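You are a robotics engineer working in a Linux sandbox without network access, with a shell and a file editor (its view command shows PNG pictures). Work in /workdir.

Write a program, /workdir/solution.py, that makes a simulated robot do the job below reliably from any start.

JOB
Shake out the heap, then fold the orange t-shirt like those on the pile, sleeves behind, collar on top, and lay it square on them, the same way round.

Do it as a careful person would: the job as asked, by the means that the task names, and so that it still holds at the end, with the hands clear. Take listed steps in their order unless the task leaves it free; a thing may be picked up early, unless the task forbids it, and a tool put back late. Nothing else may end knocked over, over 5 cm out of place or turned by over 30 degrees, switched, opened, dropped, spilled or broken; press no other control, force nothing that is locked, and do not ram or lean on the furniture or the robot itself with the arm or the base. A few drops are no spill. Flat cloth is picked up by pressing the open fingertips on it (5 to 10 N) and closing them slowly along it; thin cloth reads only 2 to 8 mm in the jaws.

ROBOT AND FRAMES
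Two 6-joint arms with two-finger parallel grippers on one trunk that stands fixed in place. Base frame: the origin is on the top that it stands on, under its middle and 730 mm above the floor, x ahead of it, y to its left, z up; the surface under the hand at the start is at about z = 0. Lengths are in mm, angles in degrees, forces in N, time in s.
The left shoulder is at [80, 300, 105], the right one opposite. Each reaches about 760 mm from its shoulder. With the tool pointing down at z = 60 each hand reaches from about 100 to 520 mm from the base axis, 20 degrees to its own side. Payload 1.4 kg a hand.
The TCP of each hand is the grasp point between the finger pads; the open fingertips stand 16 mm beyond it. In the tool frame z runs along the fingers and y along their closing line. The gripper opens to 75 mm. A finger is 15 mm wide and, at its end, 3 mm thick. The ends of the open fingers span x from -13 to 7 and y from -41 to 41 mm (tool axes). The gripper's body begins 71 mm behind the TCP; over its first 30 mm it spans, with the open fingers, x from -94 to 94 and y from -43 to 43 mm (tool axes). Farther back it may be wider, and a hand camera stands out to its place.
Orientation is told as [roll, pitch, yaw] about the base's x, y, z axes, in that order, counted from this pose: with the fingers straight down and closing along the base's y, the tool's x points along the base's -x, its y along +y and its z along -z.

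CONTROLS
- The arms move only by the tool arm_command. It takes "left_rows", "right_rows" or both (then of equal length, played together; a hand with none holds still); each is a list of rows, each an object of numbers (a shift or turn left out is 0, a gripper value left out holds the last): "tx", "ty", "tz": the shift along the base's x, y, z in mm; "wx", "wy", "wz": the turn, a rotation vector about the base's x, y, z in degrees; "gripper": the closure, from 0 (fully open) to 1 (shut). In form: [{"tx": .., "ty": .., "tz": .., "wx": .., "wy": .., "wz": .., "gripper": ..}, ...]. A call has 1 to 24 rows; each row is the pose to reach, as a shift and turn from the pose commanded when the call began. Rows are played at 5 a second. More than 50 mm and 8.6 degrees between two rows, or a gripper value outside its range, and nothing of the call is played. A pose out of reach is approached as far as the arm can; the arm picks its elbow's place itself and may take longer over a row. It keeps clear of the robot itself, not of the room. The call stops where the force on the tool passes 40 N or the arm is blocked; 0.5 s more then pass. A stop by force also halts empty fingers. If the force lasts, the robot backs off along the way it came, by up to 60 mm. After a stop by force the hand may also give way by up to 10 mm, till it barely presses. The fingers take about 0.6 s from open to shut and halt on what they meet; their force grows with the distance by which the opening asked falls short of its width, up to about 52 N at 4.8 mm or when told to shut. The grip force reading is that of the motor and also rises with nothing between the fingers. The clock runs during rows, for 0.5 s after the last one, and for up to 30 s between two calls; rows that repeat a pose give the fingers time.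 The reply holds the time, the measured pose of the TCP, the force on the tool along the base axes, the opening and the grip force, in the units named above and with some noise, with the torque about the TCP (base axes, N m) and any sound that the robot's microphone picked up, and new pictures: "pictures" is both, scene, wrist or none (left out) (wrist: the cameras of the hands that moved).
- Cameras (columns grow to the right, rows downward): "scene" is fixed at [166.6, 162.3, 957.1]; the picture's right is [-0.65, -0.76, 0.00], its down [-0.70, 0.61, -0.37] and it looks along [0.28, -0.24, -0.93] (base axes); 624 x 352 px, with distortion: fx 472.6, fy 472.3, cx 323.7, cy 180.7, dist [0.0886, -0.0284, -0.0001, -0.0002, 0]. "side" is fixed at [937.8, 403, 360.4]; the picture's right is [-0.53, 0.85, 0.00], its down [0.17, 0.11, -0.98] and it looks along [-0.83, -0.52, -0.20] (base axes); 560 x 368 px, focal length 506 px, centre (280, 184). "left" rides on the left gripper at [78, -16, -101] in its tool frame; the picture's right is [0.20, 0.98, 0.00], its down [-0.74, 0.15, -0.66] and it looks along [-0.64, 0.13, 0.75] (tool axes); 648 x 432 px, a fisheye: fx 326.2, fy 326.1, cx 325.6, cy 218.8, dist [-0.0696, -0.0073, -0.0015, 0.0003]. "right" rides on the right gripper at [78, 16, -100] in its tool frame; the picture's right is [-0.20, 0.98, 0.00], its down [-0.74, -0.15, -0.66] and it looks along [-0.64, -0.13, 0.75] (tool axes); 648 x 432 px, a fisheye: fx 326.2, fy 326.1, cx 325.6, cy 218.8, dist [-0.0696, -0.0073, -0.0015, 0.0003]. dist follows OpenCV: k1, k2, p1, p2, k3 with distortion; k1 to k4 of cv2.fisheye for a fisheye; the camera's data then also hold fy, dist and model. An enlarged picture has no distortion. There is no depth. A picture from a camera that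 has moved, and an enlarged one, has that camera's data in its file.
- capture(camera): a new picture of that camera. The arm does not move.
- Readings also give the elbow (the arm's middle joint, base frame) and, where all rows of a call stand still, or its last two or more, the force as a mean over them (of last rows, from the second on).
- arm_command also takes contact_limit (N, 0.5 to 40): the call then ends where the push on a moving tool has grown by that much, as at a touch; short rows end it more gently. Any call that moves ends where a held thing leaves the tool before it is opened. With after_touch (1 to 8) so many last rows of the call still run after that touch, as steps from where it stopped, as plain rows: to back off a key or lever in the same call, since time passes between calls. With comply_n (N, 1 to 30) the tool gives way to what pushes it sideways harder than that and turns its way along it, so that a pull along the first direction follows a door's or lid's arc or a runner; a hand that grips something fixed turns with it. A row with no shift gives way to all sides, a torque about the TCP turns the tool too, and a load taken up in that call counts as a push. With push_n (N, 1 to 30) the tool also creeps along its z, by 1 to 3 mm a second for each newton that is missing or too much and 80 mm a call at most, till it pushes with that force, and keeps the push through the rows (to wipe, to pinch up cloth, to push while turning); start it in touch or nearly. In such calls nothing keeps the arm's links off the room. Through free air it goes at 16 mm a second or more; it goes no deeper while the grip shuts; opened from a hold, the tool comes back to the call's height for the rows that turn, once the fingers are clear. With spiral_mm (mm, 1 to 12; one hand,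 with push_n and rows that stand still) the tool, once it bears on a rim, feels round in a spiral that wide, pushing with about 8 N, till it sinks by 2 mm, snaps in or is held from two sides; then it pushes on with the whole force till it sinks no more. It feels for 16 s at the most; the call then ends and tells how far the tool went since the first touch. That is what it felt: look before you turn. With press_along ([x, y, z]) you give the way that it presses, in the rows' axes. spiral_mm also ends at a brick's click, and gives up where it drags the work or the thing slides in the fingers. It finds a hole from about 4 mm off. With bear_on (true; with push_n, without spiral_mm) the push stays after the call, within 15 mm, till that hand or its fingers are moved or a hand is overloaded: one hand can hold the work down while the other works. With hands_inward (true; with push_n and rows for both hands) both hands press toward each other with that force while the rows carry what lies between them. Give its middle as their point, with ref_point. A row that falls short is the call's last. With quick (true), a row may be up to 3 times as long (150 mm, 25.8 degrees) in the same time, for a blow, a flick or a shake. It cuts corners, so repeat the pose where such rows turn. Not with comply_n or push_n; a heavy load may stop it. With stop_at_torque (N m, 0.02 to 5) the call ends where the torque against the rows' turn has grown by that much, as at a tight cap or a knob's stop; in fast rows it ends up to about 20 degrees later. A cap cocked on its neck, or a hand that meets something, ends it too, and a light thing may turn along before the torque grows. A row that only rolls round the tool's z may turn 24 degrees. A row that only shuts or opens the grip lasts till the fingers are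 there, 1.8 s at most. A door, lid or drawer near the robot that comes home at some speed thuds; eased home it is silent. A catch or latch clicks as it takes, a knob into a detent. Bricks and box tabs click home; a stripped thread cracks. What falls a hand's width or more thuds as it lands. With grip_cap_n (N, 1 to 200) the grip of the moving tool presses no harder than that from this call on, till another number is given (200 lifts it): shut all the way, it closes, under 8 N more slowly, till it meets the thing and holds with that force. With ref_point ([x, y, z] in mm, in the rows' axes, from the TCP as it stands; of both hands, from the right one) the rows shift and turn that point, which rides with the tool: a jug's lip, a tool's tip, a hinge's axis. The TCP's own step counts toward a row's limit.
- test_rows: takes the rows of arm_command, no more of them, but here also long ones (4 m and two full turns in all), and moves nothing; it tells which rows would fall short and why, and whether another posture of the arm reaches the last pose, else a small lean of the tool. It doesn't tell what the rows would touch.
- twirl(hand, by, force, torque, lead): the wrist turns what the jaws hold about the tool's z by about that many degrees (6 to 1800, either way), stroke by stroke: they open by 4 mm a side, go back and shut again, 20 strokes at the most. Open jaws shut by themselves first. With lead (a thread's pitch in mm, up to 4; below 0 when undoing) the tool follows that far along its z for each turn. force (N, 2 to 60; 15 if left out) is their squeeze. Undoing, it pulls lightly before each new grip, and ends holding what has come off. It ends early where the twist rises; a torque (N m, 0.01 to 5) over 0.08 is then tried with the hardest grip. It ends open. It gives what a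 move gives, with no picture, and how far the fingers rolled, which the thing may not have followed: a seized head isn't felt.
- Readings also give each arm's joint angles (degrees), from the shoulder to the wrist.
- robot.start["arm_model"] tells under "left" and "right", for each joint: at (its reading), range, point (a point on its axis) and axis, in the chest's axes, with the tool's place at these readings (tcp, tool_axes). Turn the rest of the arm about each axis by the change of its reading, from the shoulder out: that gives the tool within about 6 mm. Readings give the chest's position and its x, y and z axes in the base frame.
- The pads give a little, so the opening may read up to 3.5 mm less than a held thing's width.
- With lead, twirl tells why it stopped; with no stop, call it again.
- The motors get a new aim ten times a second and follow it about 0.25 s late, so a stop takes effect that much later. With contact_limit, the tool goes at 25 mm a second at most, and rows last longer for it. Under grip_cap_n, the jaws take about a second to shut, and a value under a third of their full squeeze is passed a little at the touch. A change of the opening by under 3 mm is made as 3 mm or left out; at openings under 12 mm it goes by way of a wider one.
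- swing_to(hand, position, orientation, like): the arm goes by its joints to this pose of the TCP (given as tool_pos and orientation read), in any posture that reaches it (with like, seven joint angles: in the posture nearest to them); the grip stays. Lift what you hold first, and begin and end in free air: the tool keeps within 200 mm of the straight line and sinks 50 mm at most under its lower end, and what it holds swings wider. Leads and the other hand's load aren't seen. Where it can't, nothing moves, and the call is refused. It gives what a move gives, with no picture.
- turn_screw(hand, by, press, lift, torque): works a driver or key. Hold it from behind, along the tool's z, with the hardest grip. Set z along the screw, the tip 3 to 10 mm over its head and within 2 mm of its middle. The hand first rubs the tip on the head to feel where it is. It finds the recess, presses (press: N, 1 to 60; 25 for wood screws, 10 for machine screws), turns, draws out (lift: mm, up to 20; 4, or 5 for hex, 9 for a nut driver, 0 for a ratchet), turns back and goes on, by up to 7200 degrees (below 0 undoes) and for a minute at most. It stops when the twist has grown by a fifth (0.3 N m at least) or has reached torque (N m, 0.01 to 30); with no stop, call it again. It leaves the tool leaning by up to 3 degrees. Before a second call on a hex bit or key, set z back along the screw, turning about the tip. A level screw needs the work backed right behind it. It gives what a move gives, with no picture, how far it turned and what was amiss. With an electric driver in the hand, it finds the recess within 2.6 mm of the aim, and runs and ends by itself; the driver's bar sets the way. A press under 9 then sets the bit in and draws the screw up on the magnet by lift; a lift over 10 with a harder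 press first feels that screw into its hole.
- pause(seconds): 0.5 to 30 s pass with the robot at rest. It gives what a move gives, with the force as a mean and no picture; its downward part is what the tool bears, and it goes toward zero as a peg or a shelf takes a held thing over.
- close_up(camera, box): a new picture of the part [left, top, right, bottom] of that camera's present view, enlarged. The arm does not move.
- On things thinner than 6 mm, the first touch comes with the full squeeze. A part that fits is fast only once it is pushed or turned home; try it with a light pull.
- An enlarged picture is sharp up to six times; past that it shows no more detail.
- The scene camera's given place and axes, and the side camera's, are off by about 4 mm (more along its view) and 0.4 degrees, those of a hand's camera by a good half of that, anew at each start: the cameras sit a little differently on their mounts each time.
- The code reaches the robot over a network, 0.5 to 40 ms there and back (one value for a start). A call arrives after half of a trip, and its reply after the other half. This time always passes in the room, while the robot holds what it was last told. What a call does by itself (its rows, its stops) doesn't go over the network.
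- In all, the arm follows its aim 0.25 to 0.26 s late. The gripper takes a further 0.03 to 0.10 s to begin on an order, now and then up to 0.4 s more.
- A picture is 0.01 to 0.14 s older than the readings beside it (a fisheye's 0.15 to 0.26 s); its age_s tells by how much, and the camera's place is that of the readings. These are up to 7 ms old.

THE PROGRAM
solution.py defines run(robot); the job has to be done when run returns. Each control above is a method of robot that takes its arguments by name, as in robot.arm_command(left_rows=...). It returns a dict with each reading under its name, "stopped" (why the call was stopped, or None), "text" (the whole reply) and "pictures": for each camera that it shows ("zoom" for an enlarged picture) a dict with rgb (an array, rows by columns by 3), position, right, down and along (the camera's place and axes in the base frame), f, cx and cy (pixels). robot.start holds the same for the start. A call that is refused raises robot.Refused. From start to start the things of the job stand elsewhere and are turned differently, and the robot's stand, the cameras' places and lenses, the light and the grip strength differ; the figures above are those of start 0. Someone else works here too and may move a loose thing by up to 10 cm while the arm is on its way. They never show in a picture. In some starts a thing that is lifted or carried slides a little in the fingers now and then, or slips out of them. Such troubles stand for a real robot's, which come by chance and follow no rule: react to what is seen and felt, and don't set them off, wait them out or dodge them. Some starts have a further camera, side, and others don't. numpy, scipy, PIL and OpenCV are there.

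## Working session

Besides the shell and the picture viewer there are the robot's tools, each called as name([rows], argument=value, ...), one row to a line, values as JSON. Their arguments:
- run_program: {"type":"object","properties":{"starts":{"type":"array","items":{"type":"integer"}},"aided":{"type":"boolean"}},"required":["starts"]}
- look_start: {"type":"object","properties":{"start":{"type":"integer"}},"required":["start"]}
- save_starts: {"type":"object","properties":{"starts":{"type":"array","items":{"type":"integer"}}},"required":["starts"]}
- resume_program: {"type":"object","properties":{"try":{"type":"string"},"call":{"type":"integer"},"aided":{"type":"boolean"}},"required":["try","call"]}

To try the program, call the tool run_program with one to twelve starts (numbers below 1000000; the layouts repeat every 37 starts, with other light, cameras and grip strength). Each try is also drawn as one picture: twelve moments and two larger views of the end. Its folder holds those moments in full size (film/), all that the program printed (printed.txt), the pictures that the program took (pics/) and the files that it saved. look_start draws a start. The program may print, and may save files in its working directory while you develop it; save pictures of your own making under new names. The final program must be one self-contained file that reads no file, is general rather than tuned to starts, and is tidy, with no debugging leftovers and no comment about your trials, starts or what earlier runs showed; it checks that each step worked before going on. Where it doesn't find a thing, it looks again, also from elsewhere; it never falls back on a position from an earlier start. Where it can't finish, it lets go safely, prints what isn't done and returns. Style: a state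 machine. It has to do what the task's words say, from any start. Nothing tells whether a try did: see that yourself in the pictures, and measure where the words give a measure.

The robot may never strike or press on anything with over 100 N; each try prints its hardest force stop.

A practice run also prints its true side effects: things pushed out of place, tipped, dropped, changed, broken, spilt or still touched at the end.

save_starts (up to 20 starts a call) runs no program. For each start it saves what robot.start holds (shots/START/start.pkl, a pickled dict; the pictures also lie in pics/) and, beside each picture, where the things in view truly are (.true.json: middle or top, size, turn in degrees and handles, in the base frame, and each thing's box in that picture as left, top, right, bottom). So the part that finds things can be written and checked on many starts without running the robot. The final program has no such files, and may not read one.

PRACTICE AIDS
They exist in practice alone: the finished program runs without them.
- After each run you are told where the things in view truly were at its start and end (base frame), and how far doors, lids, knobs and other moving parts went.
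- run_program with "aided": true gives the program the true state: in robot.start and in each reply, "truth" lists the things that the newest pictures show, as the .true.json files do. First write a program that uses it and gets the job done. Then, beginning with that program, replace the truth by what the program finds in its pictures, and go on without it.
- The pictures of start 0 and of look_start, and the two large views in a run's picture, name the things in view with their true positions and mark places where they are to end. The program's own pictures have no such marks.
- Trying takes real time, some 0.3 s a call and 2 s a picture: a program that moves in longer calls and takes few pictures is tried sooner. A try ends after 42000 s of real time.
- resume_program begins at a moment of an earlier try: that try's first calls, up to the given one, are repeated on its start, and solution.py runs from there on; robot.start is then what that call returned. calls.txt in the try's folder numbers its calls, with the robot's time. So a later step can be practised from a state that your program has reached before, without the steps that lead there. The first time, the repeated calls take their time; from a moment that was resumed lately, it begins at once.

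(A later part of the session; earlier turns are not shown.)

```bash
cd /workdir/dev; wc -l src/*; cat src/a_kin.py src/b_cam.py
```

```text
  201 src/a_kin.py
  148 src/b_cam.py
  133 src/c_rig.py
  163 src/d_look.py
  216 src/e_hold.py
  168 src/f_spread.py
  245 src/g_shirt.py
  119 src/h_fold.py
  286 src/j_job.py
 1679 total
"""Shake out a heaped t-shirt, fold it like those on the pile and lay it on them."""
import copy
import itertools
import re
from contextlib import suppress
from dataclasses import dataclass, replace
from enum import Enum

import cv2
import numpy as np
from scipy import ndimage
from scipy.spatial.transform import Rotation

# Lengths are in mm and angles in degrees throughout.

# ---------------------------------------------------------------- geometry

UP = np.array([0.0, 0.0, 1.0])


def norm(v):
    return np.linalg.norm(v, axis=-1)


def unit(v):
    return v / (norm(v)[..., None] + 1e-9)


def heading(deg):
    return np.stack([np.cos(np.radians(deg)), np.sin(np.radians(deg))], -1)


def angle(v):
    return np.degrees(np.arctan2(v[..., 1], v[..., 0]))


def wrap(deg, period=360.0):
    return (deg + period / 2) % period - period / 2


def left_of(v):
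    return np.stack([-v[..., 1], v[..., 0]], -1)


def at_height(xy, z):
    xy = np.asarray(xy, float)[..., :2]
    return np.concatenate([xy, np.broadcast_to(np.asarray(z, float)[..., None], xy[..., :1].shape)], -1)


def turn(axis, deg):
    """Rotation matrices about the x (0), y (1) or z (2) axis."""
    a = np.radians(deg)
    i, j = (axis + 1) % 3, (axis + 2) % 3
    m = np.zeros(np.shape(a) + (3, 3))
    m[..., axis, axis] = 1.0
    m[..., i, i] = m[..., j, j] = np.cos(a)
    m[..., j, i], m[..., i, j] = np.sin(a), -np.sin(a)
    return m


@dataclass
class Frame:
    """A place and a bearing on the table. Its own coordinates count along the bearing and to the left of it."""
    origin: np.ndarray
    bearing: float

    def place(self, local):
        return self.origin + np.asarray(local, float) @ turn(2, self.bearing)[:2, :2].T

    def ahead(self, distance):
        return Frame(self.place([distance, 0.0]), self.bearing)

    def turned(self, deg):
        return Frame(self.origin, self.bearing + deg)

    def local(self, xy):
        return (np.asarray(xy)[..., :2] - self.origin) @ turn(2, self.bearing)[:2, :2]


# ---------------------------------------------------------------- arm model

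HANDS = ("left", "right")
OTHER = {"left": "right", "right": "left"}
FINGERS_DOWN = np.diag([-1.0, 1.0, -1.0])
UPPER_ARM, FOREARM, WRIST, ELBOW_SET = 264.0, 252.3, 74.0, 13.77
TOOL = np.array([44.0, 0.0, 166.3])
JOINT_LOW = np.array([-144.0, -60.0, 30.0, -84.0, 12.0, -114.0])
JOINT_HIGH = np.array([168.0, 108.0, 148.0, 85.0, 168.0, 114.0])
STIFFNESS = np.array([80.0, 80.0, 80.0, 35.0, 18.0, 18.0]) * 1000.0  # N mm for each radian
MID_RANGE = np.array([0.0, 25.0, 75.0, 80.0, 90.0, 0.0])
# The arm as balls (x, y, z, radius) on its foot, upper arm, forearm, wrist and gripper.
LINK_BALLS = [np.array(balls, float) for balls in (
    [[0, 74, -66, 36], [0, -74, -66, 36], [0, 0, -32, 52]],
    [[-12, 0, 0, 55], [-4, 0, 42, 46], [0, 0, 100, 38], [0, 0, 155, 40], [0, 0, 210, 40], [0, 0, 264, 48]],
    [[-58, 0, 0, 46], [-55, 0, 60, 46], [-35, 0, 125, 40], [-15, 0, 195, 46], [0, 0, 252, 46]],
    [[-5, 0, 74, 40], [-78, 0, 82, 27], [-78, 0, 45, 27]],
    [[-44, 0, -125, 36], [-44, 0, -75, 32], [-85, 41, -55, 14], [-85, -41, -55, 14], [0, 44, -53, 12],
     [0, -44, -53, 12], [42, -12, -119, 14], [87, -20, -107, 18], [-4, 24, 4, 14], [-4, -24, 4, 14]])]
BALL_RADII = np.vstack(LINK_BALLS)[:, 3]
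UP_TO_ELBOW, FROM_ELBOW, LONG_LINKS, FROM_WRIST = slice(8), slice(8, None), slice(2, 14), slice(14, None)
WRIST_AND_PALM = slice(13, -2)
MAST_BALLS = at_height(np.full((14, 2), [-12.0, 0.0]), np.arange(20.0, 580.0, 40.0))
MAST_RADII = np.where(MAST_BALLS[:, 2] < 130, 52.0, 32.0)


class Arm:
    """Kinematics of one arm. Joint values are always motor readings; poses are where the tool really is."""

    def __init__(self, hand, errors=None):
        self.side = 1.0 if hand == "left" else -1.0
        self.foot = self.base = np.array([60.0, 300.0 * self.side, 105.0])
        self.offsets, self.sags = np.zeros(6), False
        if errors is not None:
            # The joints' offsets turn the tool everywhere, but hardly shift it in the middle of its range.
            self.errors, middle = errors, self.pose(MID_RANGE)[0]
            self.offsets, shift, self.camera_shift, self.camera_turn = np.split(errors, [6, 9, 12])
            self.base, self.sags = self.foot + shift + middle - self.pose(MID_RANGE)[0], True

    def deviation(self, q):
        """What the joints stand off their readings: fixed offsets and the sag under the links' weight."""
        d = np.zeros(q.shape) + self.offsets
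        if self.sags:
            levers = np.sin(np.radians(np.cumsum(q[..., 1:4], -1) - [0.0, ELBOW_SET, 0.0]))
            d[..., 1:4] += levers @ np.array([[0.65, 0.0, 0.0], [0.39, 0.35, 0.0], [0.12, 0.11, 0.3]])
        return d

    def chain(self, q):
        """The place and the axes of the upper arm, the forearm, the wrist and the tool."""
        q = np.asarray(q, float)
        j1, j2, j3, j4, j5, j6 = np.moveaxis(q + self.deviation(q), -1, 0)
        yaw = turn(2, -self.side * j1)
        upper, fore, hand = (yaw @ turn(1, a) for a in (j2, j2 + j3 - ELBOW_SET, j2 + j3 + j4))
        shoulder = self.base + 20.0 * yaw[..., 0]
        elbow = shoulder + UPPER_ARM * upper[..., 2]
        wrist = elbow + FOREARM * fore[..., 2]
        axes = hand @ turn(0, -self.side * (j5 - 90.0)) @ turn(2, -self.side * j6)
        return (shoulder, upper), (elbow, fore), (wrist, hand), (wrist + WRIST * hand[..., 2] + axes @ TOOL, axes)

    def pose(self, q):
        return self.chain(q)[-1]

    def balls(self, q):
        links = (self.foot + np.zeros(np.shape(q)[:-1] + (3,)), np.eye(3)), *self.chain(q)
        return np.concatenate([place[..., None, :] + balls[:, :3] * [1.0, self.side, 1.0] @ np.swapaxes(axes, -1, -2)
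                               for (place, axes), balls in zip(links, LINK_BALLS)], -2)

    def joints(self, p, axes):
        """Readings that put the tool at this pose; NaN where it is out of reach."""
        d = p - axes @ TOOL - self.base
        out = at_height(heading(angle(d)), 0.0)
        x, z = axes[..., 0], axes[..., 2]
        pitch = np.arctan2((z * out).sum(-1), z[..., 2]) % (2 * np.pi)
        r = norm(d[..., :2]) - 20.0 - WRIST * np.sin(pitch)
        h = d[..., 2] - WRIST * np.cos(pitch)
        bend = np.arccos(np.clip((r * r + h * h - UPPER_ARM ** 2 - FOREARM ** 2) / (2 * UPPER_ARM * FOREARM), -1, 1))
        j2 = np.arctan2(r, h) - np.arctan2(FOREARM * np.sin(bend), UPPER_ARM + FOREARM * np.cos(bend))
        j3 = bend + np.radians(ELBOW_SET)
        j5 = np.pi / 2 + self.side * np.arcsin(np.clip(np.cross(out, z)[..., 2], -1, 1))
        unrolled = out * np.cos(pitch)[..., None] - UP * np.sin(pitch)[..., None]
        j6 = -self.side * np.arctan2((np.cross(unrolled, x) * z).sum(-1), (unrolled * x).sum(-1))
        real = np.degrees(np.stack([-self.side * np.radians(angle(d)), j2, j3, pitch - j2 - j3, j5, j6], -1))
        q = real - self.deviation(real - self.offsets)
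        return np.where(((q > JOINT_LOW) & (q < JOINT_HIGH)).all(-1, keepdims=True), q, np.nan)

    def pressing(self, q, newtons):
        """The aim with which the soft joints, held up at q, press the tool down with this force."""
        levers = (self.pose(q + np.degrees(1e-3) * np.eye(6))[0] - self.pose(q)[0])[:, 2] / 1e-3
        return q - np.degrees(newtons * levers / STIFFNESS)

    def bearing(self, p):
        return angle(np.asarray(p)[..., :2] - self.base[:2])


def own_gap(balls):
    """Least distance of a hand from its own foot and upper arm, and of the arm from the robot's mast."""
    own = ball_gap(balls[..., FROM_WRIST, :], BALL_RADII[FROM_WRIST], balls[..., UP_TO_ELBOW, :], BALL_RADII[UP_TO_ELBOW])
    mast = norm(balls[..., :2] - [-6.0, 0.0]) - BALL_RADII - np.where(balls[..., 2] < 100, 52.0, 30.0)
    return np.minimum(own, mast.min(-1))


def ball_gap(a, a_radii, b, b_radii):
    squares = (a * a).sum(-1)[..., None] + (b * b).sum(-1)[..., None, :] - 2.0 * a @ np.swapaxes(b, -1, -2)
    return (np.sqrt(np.abs(squares)) - (a_radii[:, None] + b_radii)).min((-1, -2))


def arms_gap(a, b):
    return ball_gap(a, BALL_RADII, b, BALL_RADII)


NOMINAL = {hand: Arm(hand) for hand in HANDS}


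def read_pose(reply, hand):
    axes = Rotation.from_euler("xyz", reply[hand + "_orientation"], degrees=True).as_matrix() @ FINGERS_DOWN
    return np.array(reply[hand + "_tool_pos"], float), axes


def read_joints(reply, hand):
    return np.delete(np.array(reply[hand + "_joint angles"], float), 2)


# ---------------------------------------------------------------- hand cameras

class Camera:
    """The fisheye on one hand: its lens, its seat on the tool and the part of the picture that the hand leaves free."""

    def __init__(self, reply, hand):
        picture = reply["pictures"][hand]
        p, axes = read_pose(reply, hand)
        self.seat = axes.T @ (np.asarray(picture["position"]) - p)
        self.axes = Rotation.from_matrix(axes.T @ np.stack([picture[k] for k in ("right", "down", "along")], 1))
        self.focal = np.array([picture["f"], picture["fy"]])
        self.centre = np.array([picture["cx"], picture["cy"]]) - 0.5
        self.lens = np.r_[np.asarray(picture["dist"])[::-1], 1.0]

    def place(self, arm, q):
        p, axes = arm.pose(q)
        seated = Rotation.from_rotvec(arm.camera_turn, degrees=True) * self.axes
        return p + axes @ (self.seat + arm.camera_shift), axes @ seated.as_matrix()

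    def pixels(self, local):
        across = np.hypot(local[..., 0], local[..., 1]) + 1e-6
        theta = np.minimum(np.arctan2(across, local[..., 2]), 1.4)
        scale = theta * np.polyval(self.lens.astype(local.dtype), theta * theta) / across
        return local[..., :2] * scale[..., None] * self.focal.astype(local.dtype) + self.centre.astype(local.dtype)

    def rays(self, pixels):
        flat = (pixels - self.centre) / self.focal
        theta = bent = norm(flat)
        for _ in range(8):
            theta = bent / np.polyval(self.lens, theta * theta)
        return at_height(unit(flat) * np.sin(theta)[..., None], np.cos(theta))

    def margin(self, pixels):
        """How many pixels inside the picture and clear of the shut fingers these lie."""
        u, v = np.abs(pixels[..., 0] - self.centre[0]), pixels[..., 1]
        return np.minimum.reduce([v - 2, 318 - np.hypot(u, v - self.centre[1]), 0.62 * (150 + 1.25 * u - v), 320 - v])


@dataclass
class View:
    """One picture of a hand camera and the joints of both arms when it was taken."""
    hand: str
    rgb: np.ndarray
    joints: dict


def hidden(origin, points, balls, radii):
    """Whether one of the balls is in the way from origin (..., 3) to each of the points (n, 3)."""
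    sights, centres = unit(points - origin[..., None, :]), balls - origin[..., None, :]
    grazing = np.sqrt(np.maximum(norm(centres) ** 2 - radii ** 2, 0.0))
    return (sights @ np.swapaxes(centres, -1, -2) > grazing[..., None, :]).any(-1)


def sighting(rig, hand, joints, points):
    """For a hand's camera: its place, the pixels of these points, and how many pixels clear each one is."""
    camera, arm = rig.cameras[hand], rig.arms[hand]
    origin, axes = camera.place(arm, joints[hand])
    pixels = camera.pixels(((points - origin[..., None, :]) @ axes).astype(np.float32))
    others = np.vstack([rig.arms[OTHER[hand]].balls(joints[OTHER[hand]])[2:], MAST_BALLS])
    blocked = hidden(origin, points, arm.balls(joints[hand])[..., LONG_LINKS, :], BALL_RADII[LONG_LINKS] + 4)
    blocked |= hidden(origin, points, others, np.r_[np.maximum(BALL_RADII[2:] + 4, 28), MAST_RADII])
    return origin, pixels, np.where(blocked, -1.0, camera.margin(pixels))


class Grid:
    """A patch of a level plane as a picture whose columns run along x and whose rows run along y."""

    def __init__(self, points, border, step):
        points = np.reshape(points, (-1, 2))
        self.low, self.step = points.min(0) - border, step
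        ticks = [np.arange(low, high + step / 2, step) for low, high in zip(self.low, points.max(0) + border)]
        self.points = np.stack(np.meshgrid(*ticks), -1)
        self.shape = self.points.shape[:2]

    def cells(self, xy):
        return (np.asarray(xy)[..., :2] - self.low) / self.step

    def sample(self, image, xy):
        cells = np.clip(np.rint(np.nan_to_num(self.cells(xy))), 0, np.array(self.shape[::-1]) - 1).astype(int)
        return image[cells[..., 1], cells[..., 0]]

    def fill(self, polygon):
        corners = np.rint(8 * self.cells(polygon)).astype(np.int32)
        return cv2.fillPoly(np.zeros(self.shape, np.uint8), [corners], 1, shift=3) > 0

    def outline(self, mask):
        """The border of the largest blob, or None."""
        borders = cv2.findContours(mask.astype(np.uint8), cv2.RETR_EXTERNAL, cv2.CHAIN_APPROX_NONE)[0]
        return max(borders, key=cv2.contourArea)[:, 0] * self.step + self.low if borders else None

    def picture(self, rig, view, z):
        """A view laid on this patch at height z, and its pixels to the mm (zero where it shows nothing)."""
        points = at_height(self.points.reshape(-1, 2), z)
        origin, pixels, margin = sighting(rig, view.hand, view.joints, points)
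        detail = rig.cameras[view.hand].focal[0] * (origin[2] - z) / norm(points - origin) ** 2
        rgb = cv2.remap(view.rgb, pixels.reshape(*self.shape, 2), None, cv2.INTER_LINEAR)
        return rgb.astype(np.float32), np.where(margin > 0, detail, 0.0).reshape(self.shape)


# ---------------------------------------------------------------- self-calibration

# Expected size of: six joint offsets, the shift of the arm's foot, the camera's shift and its turn.
ERROR_SIZES = np.array([0.5, 0.4, 0.5, 2.5, 2.0, 3.0, 1.2, 1.2, 1.2, 1.6, 1.6, 1.6, 0.25, 0.25, 0.25])
# The marks are the ends of the dark plates on which the arms stand, each with the way it points along y.
MARKS = [(np.array([60.0, foot + 75.0 * way]), way) for foot in (300.0, -300.0) for way in (1, -1)]
PLATE_Z = 2.0


def find_marks(rig, view, reach):
    """The marks that show within reach of where they are expected, each with the pixel that shows it."""
    for mark, way in MARKS:
        grid, core = Grid(mark, 48.0 + reach, 1.0), Grid(mark, np.array([48.0, 40.0]), 1.0)
        if sighting(rig, view.hand, view.joints, at_height([mark], PLATE_Z))[2][0] < 5:
            continue
        across, along = np.moveaxis(core.points - mark, -1, 0)
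        pattern = cv2.GaussianBlur(((np.abs(across) > 36) | (way * along > 25)).astype(np.float32), (0, 0), 1.5)
        rgb, detail = grid.picture(rig, view, PLATE_Z)
        used = (way * along > -15).astype(np.float32)
        scores = np.nan_to_num(cv2.matchTemplate(rgb[..., 1], pattern, cv2.TM_CCOEFF_NORMED, mask=used), posinf=0.0)
        _, score, _, corner = cv2.minMaxLoc(scores)
        seen = grid.low + corner + mark - core.low
        if score > 0.8 and grid.sample(detail, seen) > 0.15:
            yield at_height(mark, PLATE_Z), sighting(rig, view.hand, view.joints, at_height([seen], PLATE_Z))[1][0]


def calibrate(rig, hand, views):
    """Fit an arm's errors to where its camera sees the marks; gives the number of sightings that agree."""
    camera, x, agreeing = rig.cameras[hand], np.zeros(len(ERROR_SIZES)), 0
    for reach, tolerances in ((60.0, (30, 15, 8, 5, 3, 3)), (20.0, (3, 2, 2)), (12.0, (2, 2))):
        found = [(v.joints[hand], *pair) for v in views if v.hand == hand for pair in find_marks(rig, v, reach)]
        if not found:
            return 0
        joints, marks, pixels = map(np.array, zip(*found))

        def misses(scaled):
            origins, axes = camera.place(Arm(hand, scaled * ERROR_SIZES), joints)
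            return (camera.pixels(np.einsum("ni,nij->nj", marks - origins, axes)) - pixels).ravel()

        for tolerance in tolerances:
            miss = misses(x)
            slopes = np.stack([(misses(x + 1e-3 * step) - miss) / 1e-3 for step in np.eye(len(x))], 1)
            weighted = slopes.T * np.repeat(1.5 / (1.0 + (norm(miss.reshape(-1, 2)) / tolerance) ** 2), 2)
            x -= np.linalg.solve(weighted @ slopes + np.eye(len(x)), weighted @ miss + x)
        rig.arms[hand] = Arm(hand, x * ERROR_SIZES)
        agreeing = int((norm(misses(x).reshape(-1, 2)) < 2.5).sum())
    return agreeing
```

```bash
cd /workdir/dev; cat src/c_rig.py src/d_look.py
```

```text
# ---------------------------------------------------------------- motion

class Setback(Exception):
    """A step did not go as planned, so that the things have to be looked at anew."""


PARK = np.array([-60.0, -20.0, 75.0, 80.0, 90.0, 0.0])
DRAWN_IN = np.array([-60.0, -35.0, 83.0, 78.0, 90.0, 0.0])
JAWS, HELD_WIDTH = 75.0, 0.9
ROW_NAMES = ("tx", "ty", "tz", "wx", "wy", "wz", "gripper")
# Paces, as the longest step between two rows.
CREEP, GENTLE, CARRYING, STEADY, BRISK, FLICK = 14.0, 26.0, 33.0, 46.0, 90.0, 140.0


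def between(keys, stations):
    """Values at fractional row numbers of a table."""
    keys = np.asarray(keys, float)
    flat = keys.reshape(len(keys), -1)
    columns = [np.interp(stations, np.arange(len(keys)), column) for column in flat.T]
    return np.stack(columns, -1).reshape(np.shape(stations) + keys.shape[1:])


def dense(keys, count):
    """A table with `count` rows on each of its legs."""
    return between(keys, np.arange(count * (len(keys) - 1) + 1) / count)


class Rig:
    """Both arms. Moves are queued as rows of postures and jaw openings, and played by flush."""

    def __init__(self, robot):
        self.robot, self.reply = robot, robot.start
        self.cameras = {hand: Camera(robot.start, hand) for hand in HANDS}
        self.arms = {hand: Arm(hand, np.zeros(len(ERROR_SIZES))) for hand in HANDS}
        self.random = np.random.default_rng(0)
        self.opening = dict.fromkeys(HANDS, JAWS)
        self.queue, self.aim, self.commanded = [], {}, {}
        self.take_stock()

    def take_stock(self):
        self.queue = []
        self.aim = self.joints()
        self.commanded = {hand: read_pose(self.reply, hand) for hand in HANDS}

    def joints(self):
        return {hand: read_joints(self.reply, hand) for hand in HANDS}

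    def lag(self, hand):
        """How far the tool is held back from its aim."""
        return np.subtract(*self.arms[hand].pose([self.aim[hand], read_joints(self.reply, hand)])[0])

    def width(self, hand):
        return self.reply[hand + "_width"]

    def stay(self, rows=1, openings=None):
        self.opening = {**self.opening, **(openings or {})}
        self.queue += [(self.aim, self.opening)] * rows

    def lead(self, paths, pace, openings=None):
        """Queue rows that take each of these hands through its postures, all in step."""
        keys = {hand: np.vstack([self.aim[hand], path]) for hand, path in paths.items()}
        legs = max(map(len, keys.values())) - 1
        stations = np.linspace(0, legs, 24 * legs + 1)
        effort = np.full(24 * legs, 1e-6)
        for hand, postures in keys.items():
            p, axes = NOMINAL[hand].pose(between(postures, stations))
            turns = Rotation.from_matrix(axes[1:] @ axes[:-1].transpose(0, 2, 1)).magnitude()
            effort = np.maximum.reduce([effort, norm(np.diff(p, axis=0)), 6.0 * np.degrees(turns)])
        spent = np.r_[0.0, np.cumsum(effort)]
        for station in np.interp(np.linspace(0, spent[-1], int(np.ceil(spent[-1] / pace)) + 1)[1:], spent, stations):
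            self.aim = {**self.aim, **{hand: between(postures, station) for hand, postures in keys.items()}}
            self.stay(1, openings)

    def rows(self, hand, steps):
        """These steps as a table of shifts, turns and closures from the pose commanded last."""
        origin, origin_axes = self.commanded[hand]
        p, axes = NOMINAL[hand].pose([aim[hand] for aim, _ in steps])
        turns = Rotation.from_matrix(axes @ origin_axes.T).as_rotvec(degrees=True)
        return np.c_[p - origin, turns, [1.0 - opening[hand] / JAWS for _, opening in steps]]

    def flush(self):
        while self.queue:
            tables = {hand: self.rows(hand, self.queue[:24]) for hand in HANDS}
            # A call stays short of a half turn, where the rotation vector jumps.
            count = min(np.cumprod(norm(table[:, 3:6]) < 160.0).sum() for table in tables.values())
            rows = {h + "_rows": [dict(zip(ROW_NAMES, row)) for row in tables[h][:count].tolist()] for h in HANDS}
            try:
                self.reply = self.robot.arm_command(**rows, quick=True)
            except self.robot.Refused as refusal:
                self.queue, self.aim = [], self.joints()
                raise Setback(f"a move was refused: {refusal}") from refusal
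            stop = self.reply["stopped"] or ""
            slip = re.search(r"row (\d+) \((left|right) hand\): the held thing left", stop)
            if slip and self.width(slip[2]) >= HELD_WIDTH:
                # Cloth that buckles between the jaws ends a call as if it had slipped out.
                self.commanded = {hand: read_pose(self.reply, hand) for hand in HANDS}
                self.queue = self.queue[max(int(slip[1]) - 1, 1):]
            elif stop or "out of reach" in self.reply["text"]:
                self.take_stock()
                raise Setback(f"a move ended early: {stop or 'out of reach'}")
            else:
                self.commanded = {hand: NOMINAL[hand].pose(self.queue[count - 1][0][hand]) for hand in HANDS}
                self.queue = self.queue[count:]

    def gaps(self, pairs):
        """For pairs of postures: each arm's height over the table and gap to the robot, and the gap between them."""
        balls = [self.arms[hand].balls(pairs[:, i]) for i, hand in enumerate(HANDS)]
        heights = [(b[:, FROM_ELBOW, 2] - BALL_RADII[FROM_ELBOW]).min(-1) for b in balls]
        return np.stack(heights + [own_gap(b) for b in balls] + [arms_gap(*balls)], -1)

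    def travel(self, goals, openings=None):
        """Queue a way through free air to these postures."""
        ends = np.array([[self.aim[hand] for hand in HANDS], [goals.get(hand, self.aim[hand]) for hand in HANDS]])
        needed = np.minimum([100.0, 100.0, 15.0, 15.0, 30.0], self.gaps(ends).min(0) - 3.0)
        # Detours lead through blends of the two ends and the drawn-in posture, with the first joint blended apart.
        blends = self.random.dirichlet([0.3] * 3, (1500, 2, 2, 2))[..., [0, 1, 1, 1, 1, 1], :]
        detours = (blends * np.stack([*ends, [DRAWN_IN] * 2], -1)).sum(-1)
        ways = [ends] + [np.array([ends[0], *detour[:1 + i % 2], ends[1]]) for i, detour in enumerate(detours)]
        for way in sorted(ways, key=lambda w: np.abs(np.diff(w, axis=0)).max((1, 2)).sum() + 10 * len(w)):
            if (self.gaps(between(way, np.linspace(0, len(way) - 1, 20 * len(way)))) > needed).all():
                for pair in way[1:]:
                    self.lead(dict(zip(HANDS, pair)), BRISK, openings)
                return
        raise Setback("the arms find no free way")

    def photograph(self, hand, q):
        """A view from this posture, with the other arm parked."""
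        self.travel({hand: q, OTHER[hand]: PARK}, dict.fromkeys(HANDS, 0.0))
        self.stay(2)
        self.flush()
        return View(hand, self.robot.capture(camera=hand)["pictures"][hand]["rgb"], self.joints())


# ---------------------------------------------------------------- looking

# Postures from which a hand's camera sees the marks and, between them, everything within the arm's reach.
SURVEY = np.array([
    [8, 23, 35, 67, 77, -109], [38, -10, 111, 76, 145, -95], [38, -36, 130, 76, 143, -77],
    [1, -29, 126, 70, 138, -91], [-67, -19, 118, 71, 130, -63], [-106, -26, 107, 77, 132, -107],
    [-111, -41, 99, 76, 100, 109], [-47, -30, 97, 80, 21, 108], [-25, -41, 131, 71, 23, 80],
    [-4, -17, 94, 63, 81, 106], [26, 13, 105, -2, 24, 107], [44, 4, 102, -14, 24, 104],
    [58, 13, 76, 80, 84, 93], [42, -4, 107, 78, 34, 73], [39, -17, 110, 78, 57, 28],
    [46, 23, 53, 77, 76, -49], [51, 16, 71, 60, 60, -62]], float)


def redness(tint):
    return tint[..., 0] - tint[..., 1]


def blueness(tint):
    return tint[..., 2] - tint[..., 1]


def is_table(tint):
    return (np.abs(redness(tint)) < 0.11) & (np.abs(blueness(tint)) < 0.13) & (tint[..., 1] > -0.9)


def is_orange(tint):
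    return (redness(tint) > 0.46) & (blueness(tint) < -0.1)


def is_blue(tint):
    return blueness(tint) - redness(tint) > 0.3


def disc(radius):
    return cv2.getStructuringElement(cv2.MORPH_ELLIPSE, (2 * radius + 1,) * 2)


def opened(mask, radius):
    return cv2.morphologyEx(mask.astype(np.uint8), cv2.MORPH_OPEN, disc(radius)) > 0


def closed(mask, radius):
    return cv2.morphologyEx(mask.astype(np.uint8), cv2.MORPH_CLOSE, disc(radius)) > 0


def depth_in(mask, step):
    """Distance from a mask's border, positive inside."""
    inner, outer = (cv2.distanceTransform(m.astype(np.uint8), cv2.DIST_L2, 5) for m in (mask, ~mask))
    return np.where(mask, inner - 0.5, 0.5 - outer) * step


class Mosaic:
    """Several views laid on one level patch. Colours are tints: logarithms relative to the table's colour."""

    def __init__(self, eyes, views, grid, z):
        self.grid = grid
        pictures, self.details = map(np.array, zip(*(grid.picture(eyes.rig, view, z) for view in views)))
        self.tints = np.log(pictures + 4.0) - np.array([eyes.table_colour[v.hand] for v in views])[:, None, None]
        self.seen = self.details.max(0) > 0.1
        weights = self.details ** 6 + 1e-20
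        self.tint = (self.tints * weights[..., None]).sum(0) / weights.sum(0)[..., None]

    def share(self, test):
        return (test(self.tints) * self.details ** 2).sum(0) / ((self.details ** 2).sum(0) + 1e-9) * self.seen

    def mask(self, test):
        """Where all good views agree on the colour; this leaves out what a raised thing only hides."""
        return (test(self.tints) | (self.details < 0.55 * self.details.max(0))).all(0) & self.seen


class Eyes:
    """Chooses where to look from, and takes the views."""

    def __init__(self, rig):
        self.rig, self.table_colour = rig, {}
        self.postures = rig.random.uniform([-130, -45, 35, -50, 18, -110], [160, 70, 150, 83, 162, 110], (45000, 6))
        arm = rig.arms["left"]
        balls, (origins, axes) = arm.balls(self.postures), rig.cameras["left"].place(arm, self.postures)
        high = ((balls[:, FROM_ELBOW, 2] - BALL_RADII[FROM_ELBOW]).min(1) > 175) & (origins[:, 2] > 330) & (axes[:, 2, 2] < -0.3)
        beside_mast = (np.hypot(np.maximum(balls[..., 0], 0.0), balls[..., 1]) - BALL_RADII).min(1)
        clear = (own_gap(balls) > 50) & (beside_mast > 100)
        self.postures = self.postures[high & clear & (balls[..., 1].min(1) > -100)]

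    def survey(self, hand, jitter=0.0):
        postures = np.clip(SURVEY + self.rig.random.uniform(-jitter, jitter, SURVEY.shape), JOINT_LOW, JOINT_HIGH)
        return [self.rig.photograph(hand, q) for q in postures]

    def learn_colours(self, views):
        grid = Grid([[0.0, -180.0], [260.0, 180.0]], 0.0, 6.0)
        for hand in HANDS:
            pictures = [grid.picture(self.rig, view, 0.0) for view in views if view.hand == hand]
            colours = np.log(np.concatenate([rgb[detail > 0] for rgb, detail in pictures]) + 4.0)
            self.table_colour[hand] = np.median(colours - colours[:, 1:2], 0) + np.median(colours[:, 1])

    def prospects(self, points):
        """For each hand and posture and each point: the size of a pixel there, and the slope of the line of sight."""
        sizes, slopes = [], []
        for hand in HANDS:
            origins, _, margins = sighting(self.rig, hand, {hand: self.postures, OTHER[hand]: PARK}, points)
            away = points - origins[:, None]
            size = norm(away) ** 2 / -away[..., 2] / self.rig.cameras[hand].focal[0]
            sizes.append(np.where(margins > 8, size, 30.0))
            slopes.append(away[..., :2] / -away[..., 2:])
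        return np.concatenate(sizes), np.concatenate(slopes)

    def photograph(self, prospect):
        hand, posture = divmod(int(prospect), len(self.postures))
        return self.rig.photograph(HANDS[hand], self.postures[posture])

    def look(self, points, count, z=0.0):
        """Views that show edges of any direction at these points sharply, and not from behind."""
        sizes, slopes = self.prospects(at_height(points, z))
        behind = np.maximum(slopes @ heading(np.arange(0.0, 360.0, 90.0)).T, 0.0)
        blurs, chosen = (2.0 * sizes[..., None] + 8.0 * behind).reshape(len(sizes), -1), [0] * count
        for i in list(range(count)) * 2:
            others = blurs[chosen[:i] + chosen[i + 1:]].min(0, initial=60.0)
            chosen[i] = np.minimum(blurs, others).sum(1).argmin()
        return [self.photograph(prospect) for prospect in sorted(set(chosen))]

    def look_down(self, edge, outward, z):
        """A view from straight over an edge, in which what stands out shows alike at every height."""
        sizes, slopes = self.prospects(at_height(np.vstack([edge + shift * outward for shift in (-50.0, 50.0)]), z))
        return self.photograph((sizes.mean(1) + 8.0 * np.abs(slopes.mean(1) @ outward + 0.05)).argmin())


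# ---------------------------------------------------------------- the table

PILE_TOP = 50.0


class Table:
    """Where the table is free for the shirt, and how high a hand has to stay elsewhere."""

    def __init__(self):
        self.grid = Grid([[-620.0, -980.0], [900.0, 980.0]], 0.0, 6.0)
        self.bare = np.zeros(self.grid.shape, bool)
        self.heights, self.awkward_lanes = None, []
        self.inland = self.clearance = self.room = None     # distances from the edge, from things, and from anything

    def chart(self, eyes, views):
        mosaic = Mosaic(eyes, views, self.grid, 0.0)
        bare = mosaic.share(lambda tint: is_table(tint) | is_orange(tint)) > 0.3
        if self.inland is None:
            border = self.grid.outline(opened(mosaic.share(is_table) > 0.5, 3))
            if border is None:
                raise Setback("the table is not in sight")
            self.inland = depth_in(self.grid.fill(cv2.convexHull(border.astype(np.float32))[:, 0]), self.grid.step)
            self.bare = bare
        self.bare = np.where(mosaic.details.max(0) > 0.42, bare, self.bare) & (self.inland > 0)
        plates = (np.abs(np.abs(self.grid.points - [60.0, 0.0]) - [0.0, 300.0]) < [40.0, 104.0]).all(-1)
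        free = opened(closed(self.bare | plates, 2), 2)
        self.room = depth_in(free & ~plates, self.grid.step)
        self.clearance = depth_in((free | (self.inland < 20)) & ~plates, self.grid.step)
        by_pile = depth_in(opened(mosaic.share(is_blue) > 0.6, 3), self.grid.step) > -75.0
        heights = np.select([self.inland < -80, free | (self.inland < 10), by_pile], [150.0, 0.0, PILE_TOP - 4.0], 66.0)
        self.heights = cv2.dilate(heights, disc(5))
        return mosaic

    def has_changed(self, sight):
        """Whether something stands beside the shirt where the table was bare."""
        strange = sight.mosaic.mask(lambda tint: ~is_table(tint) & ~is_orange(tint)) & (sight.depth < -20.0)
        return opened(strange & (self.grid.sample(self.room, sight.grid.points) > 25.0), 6).any()
```

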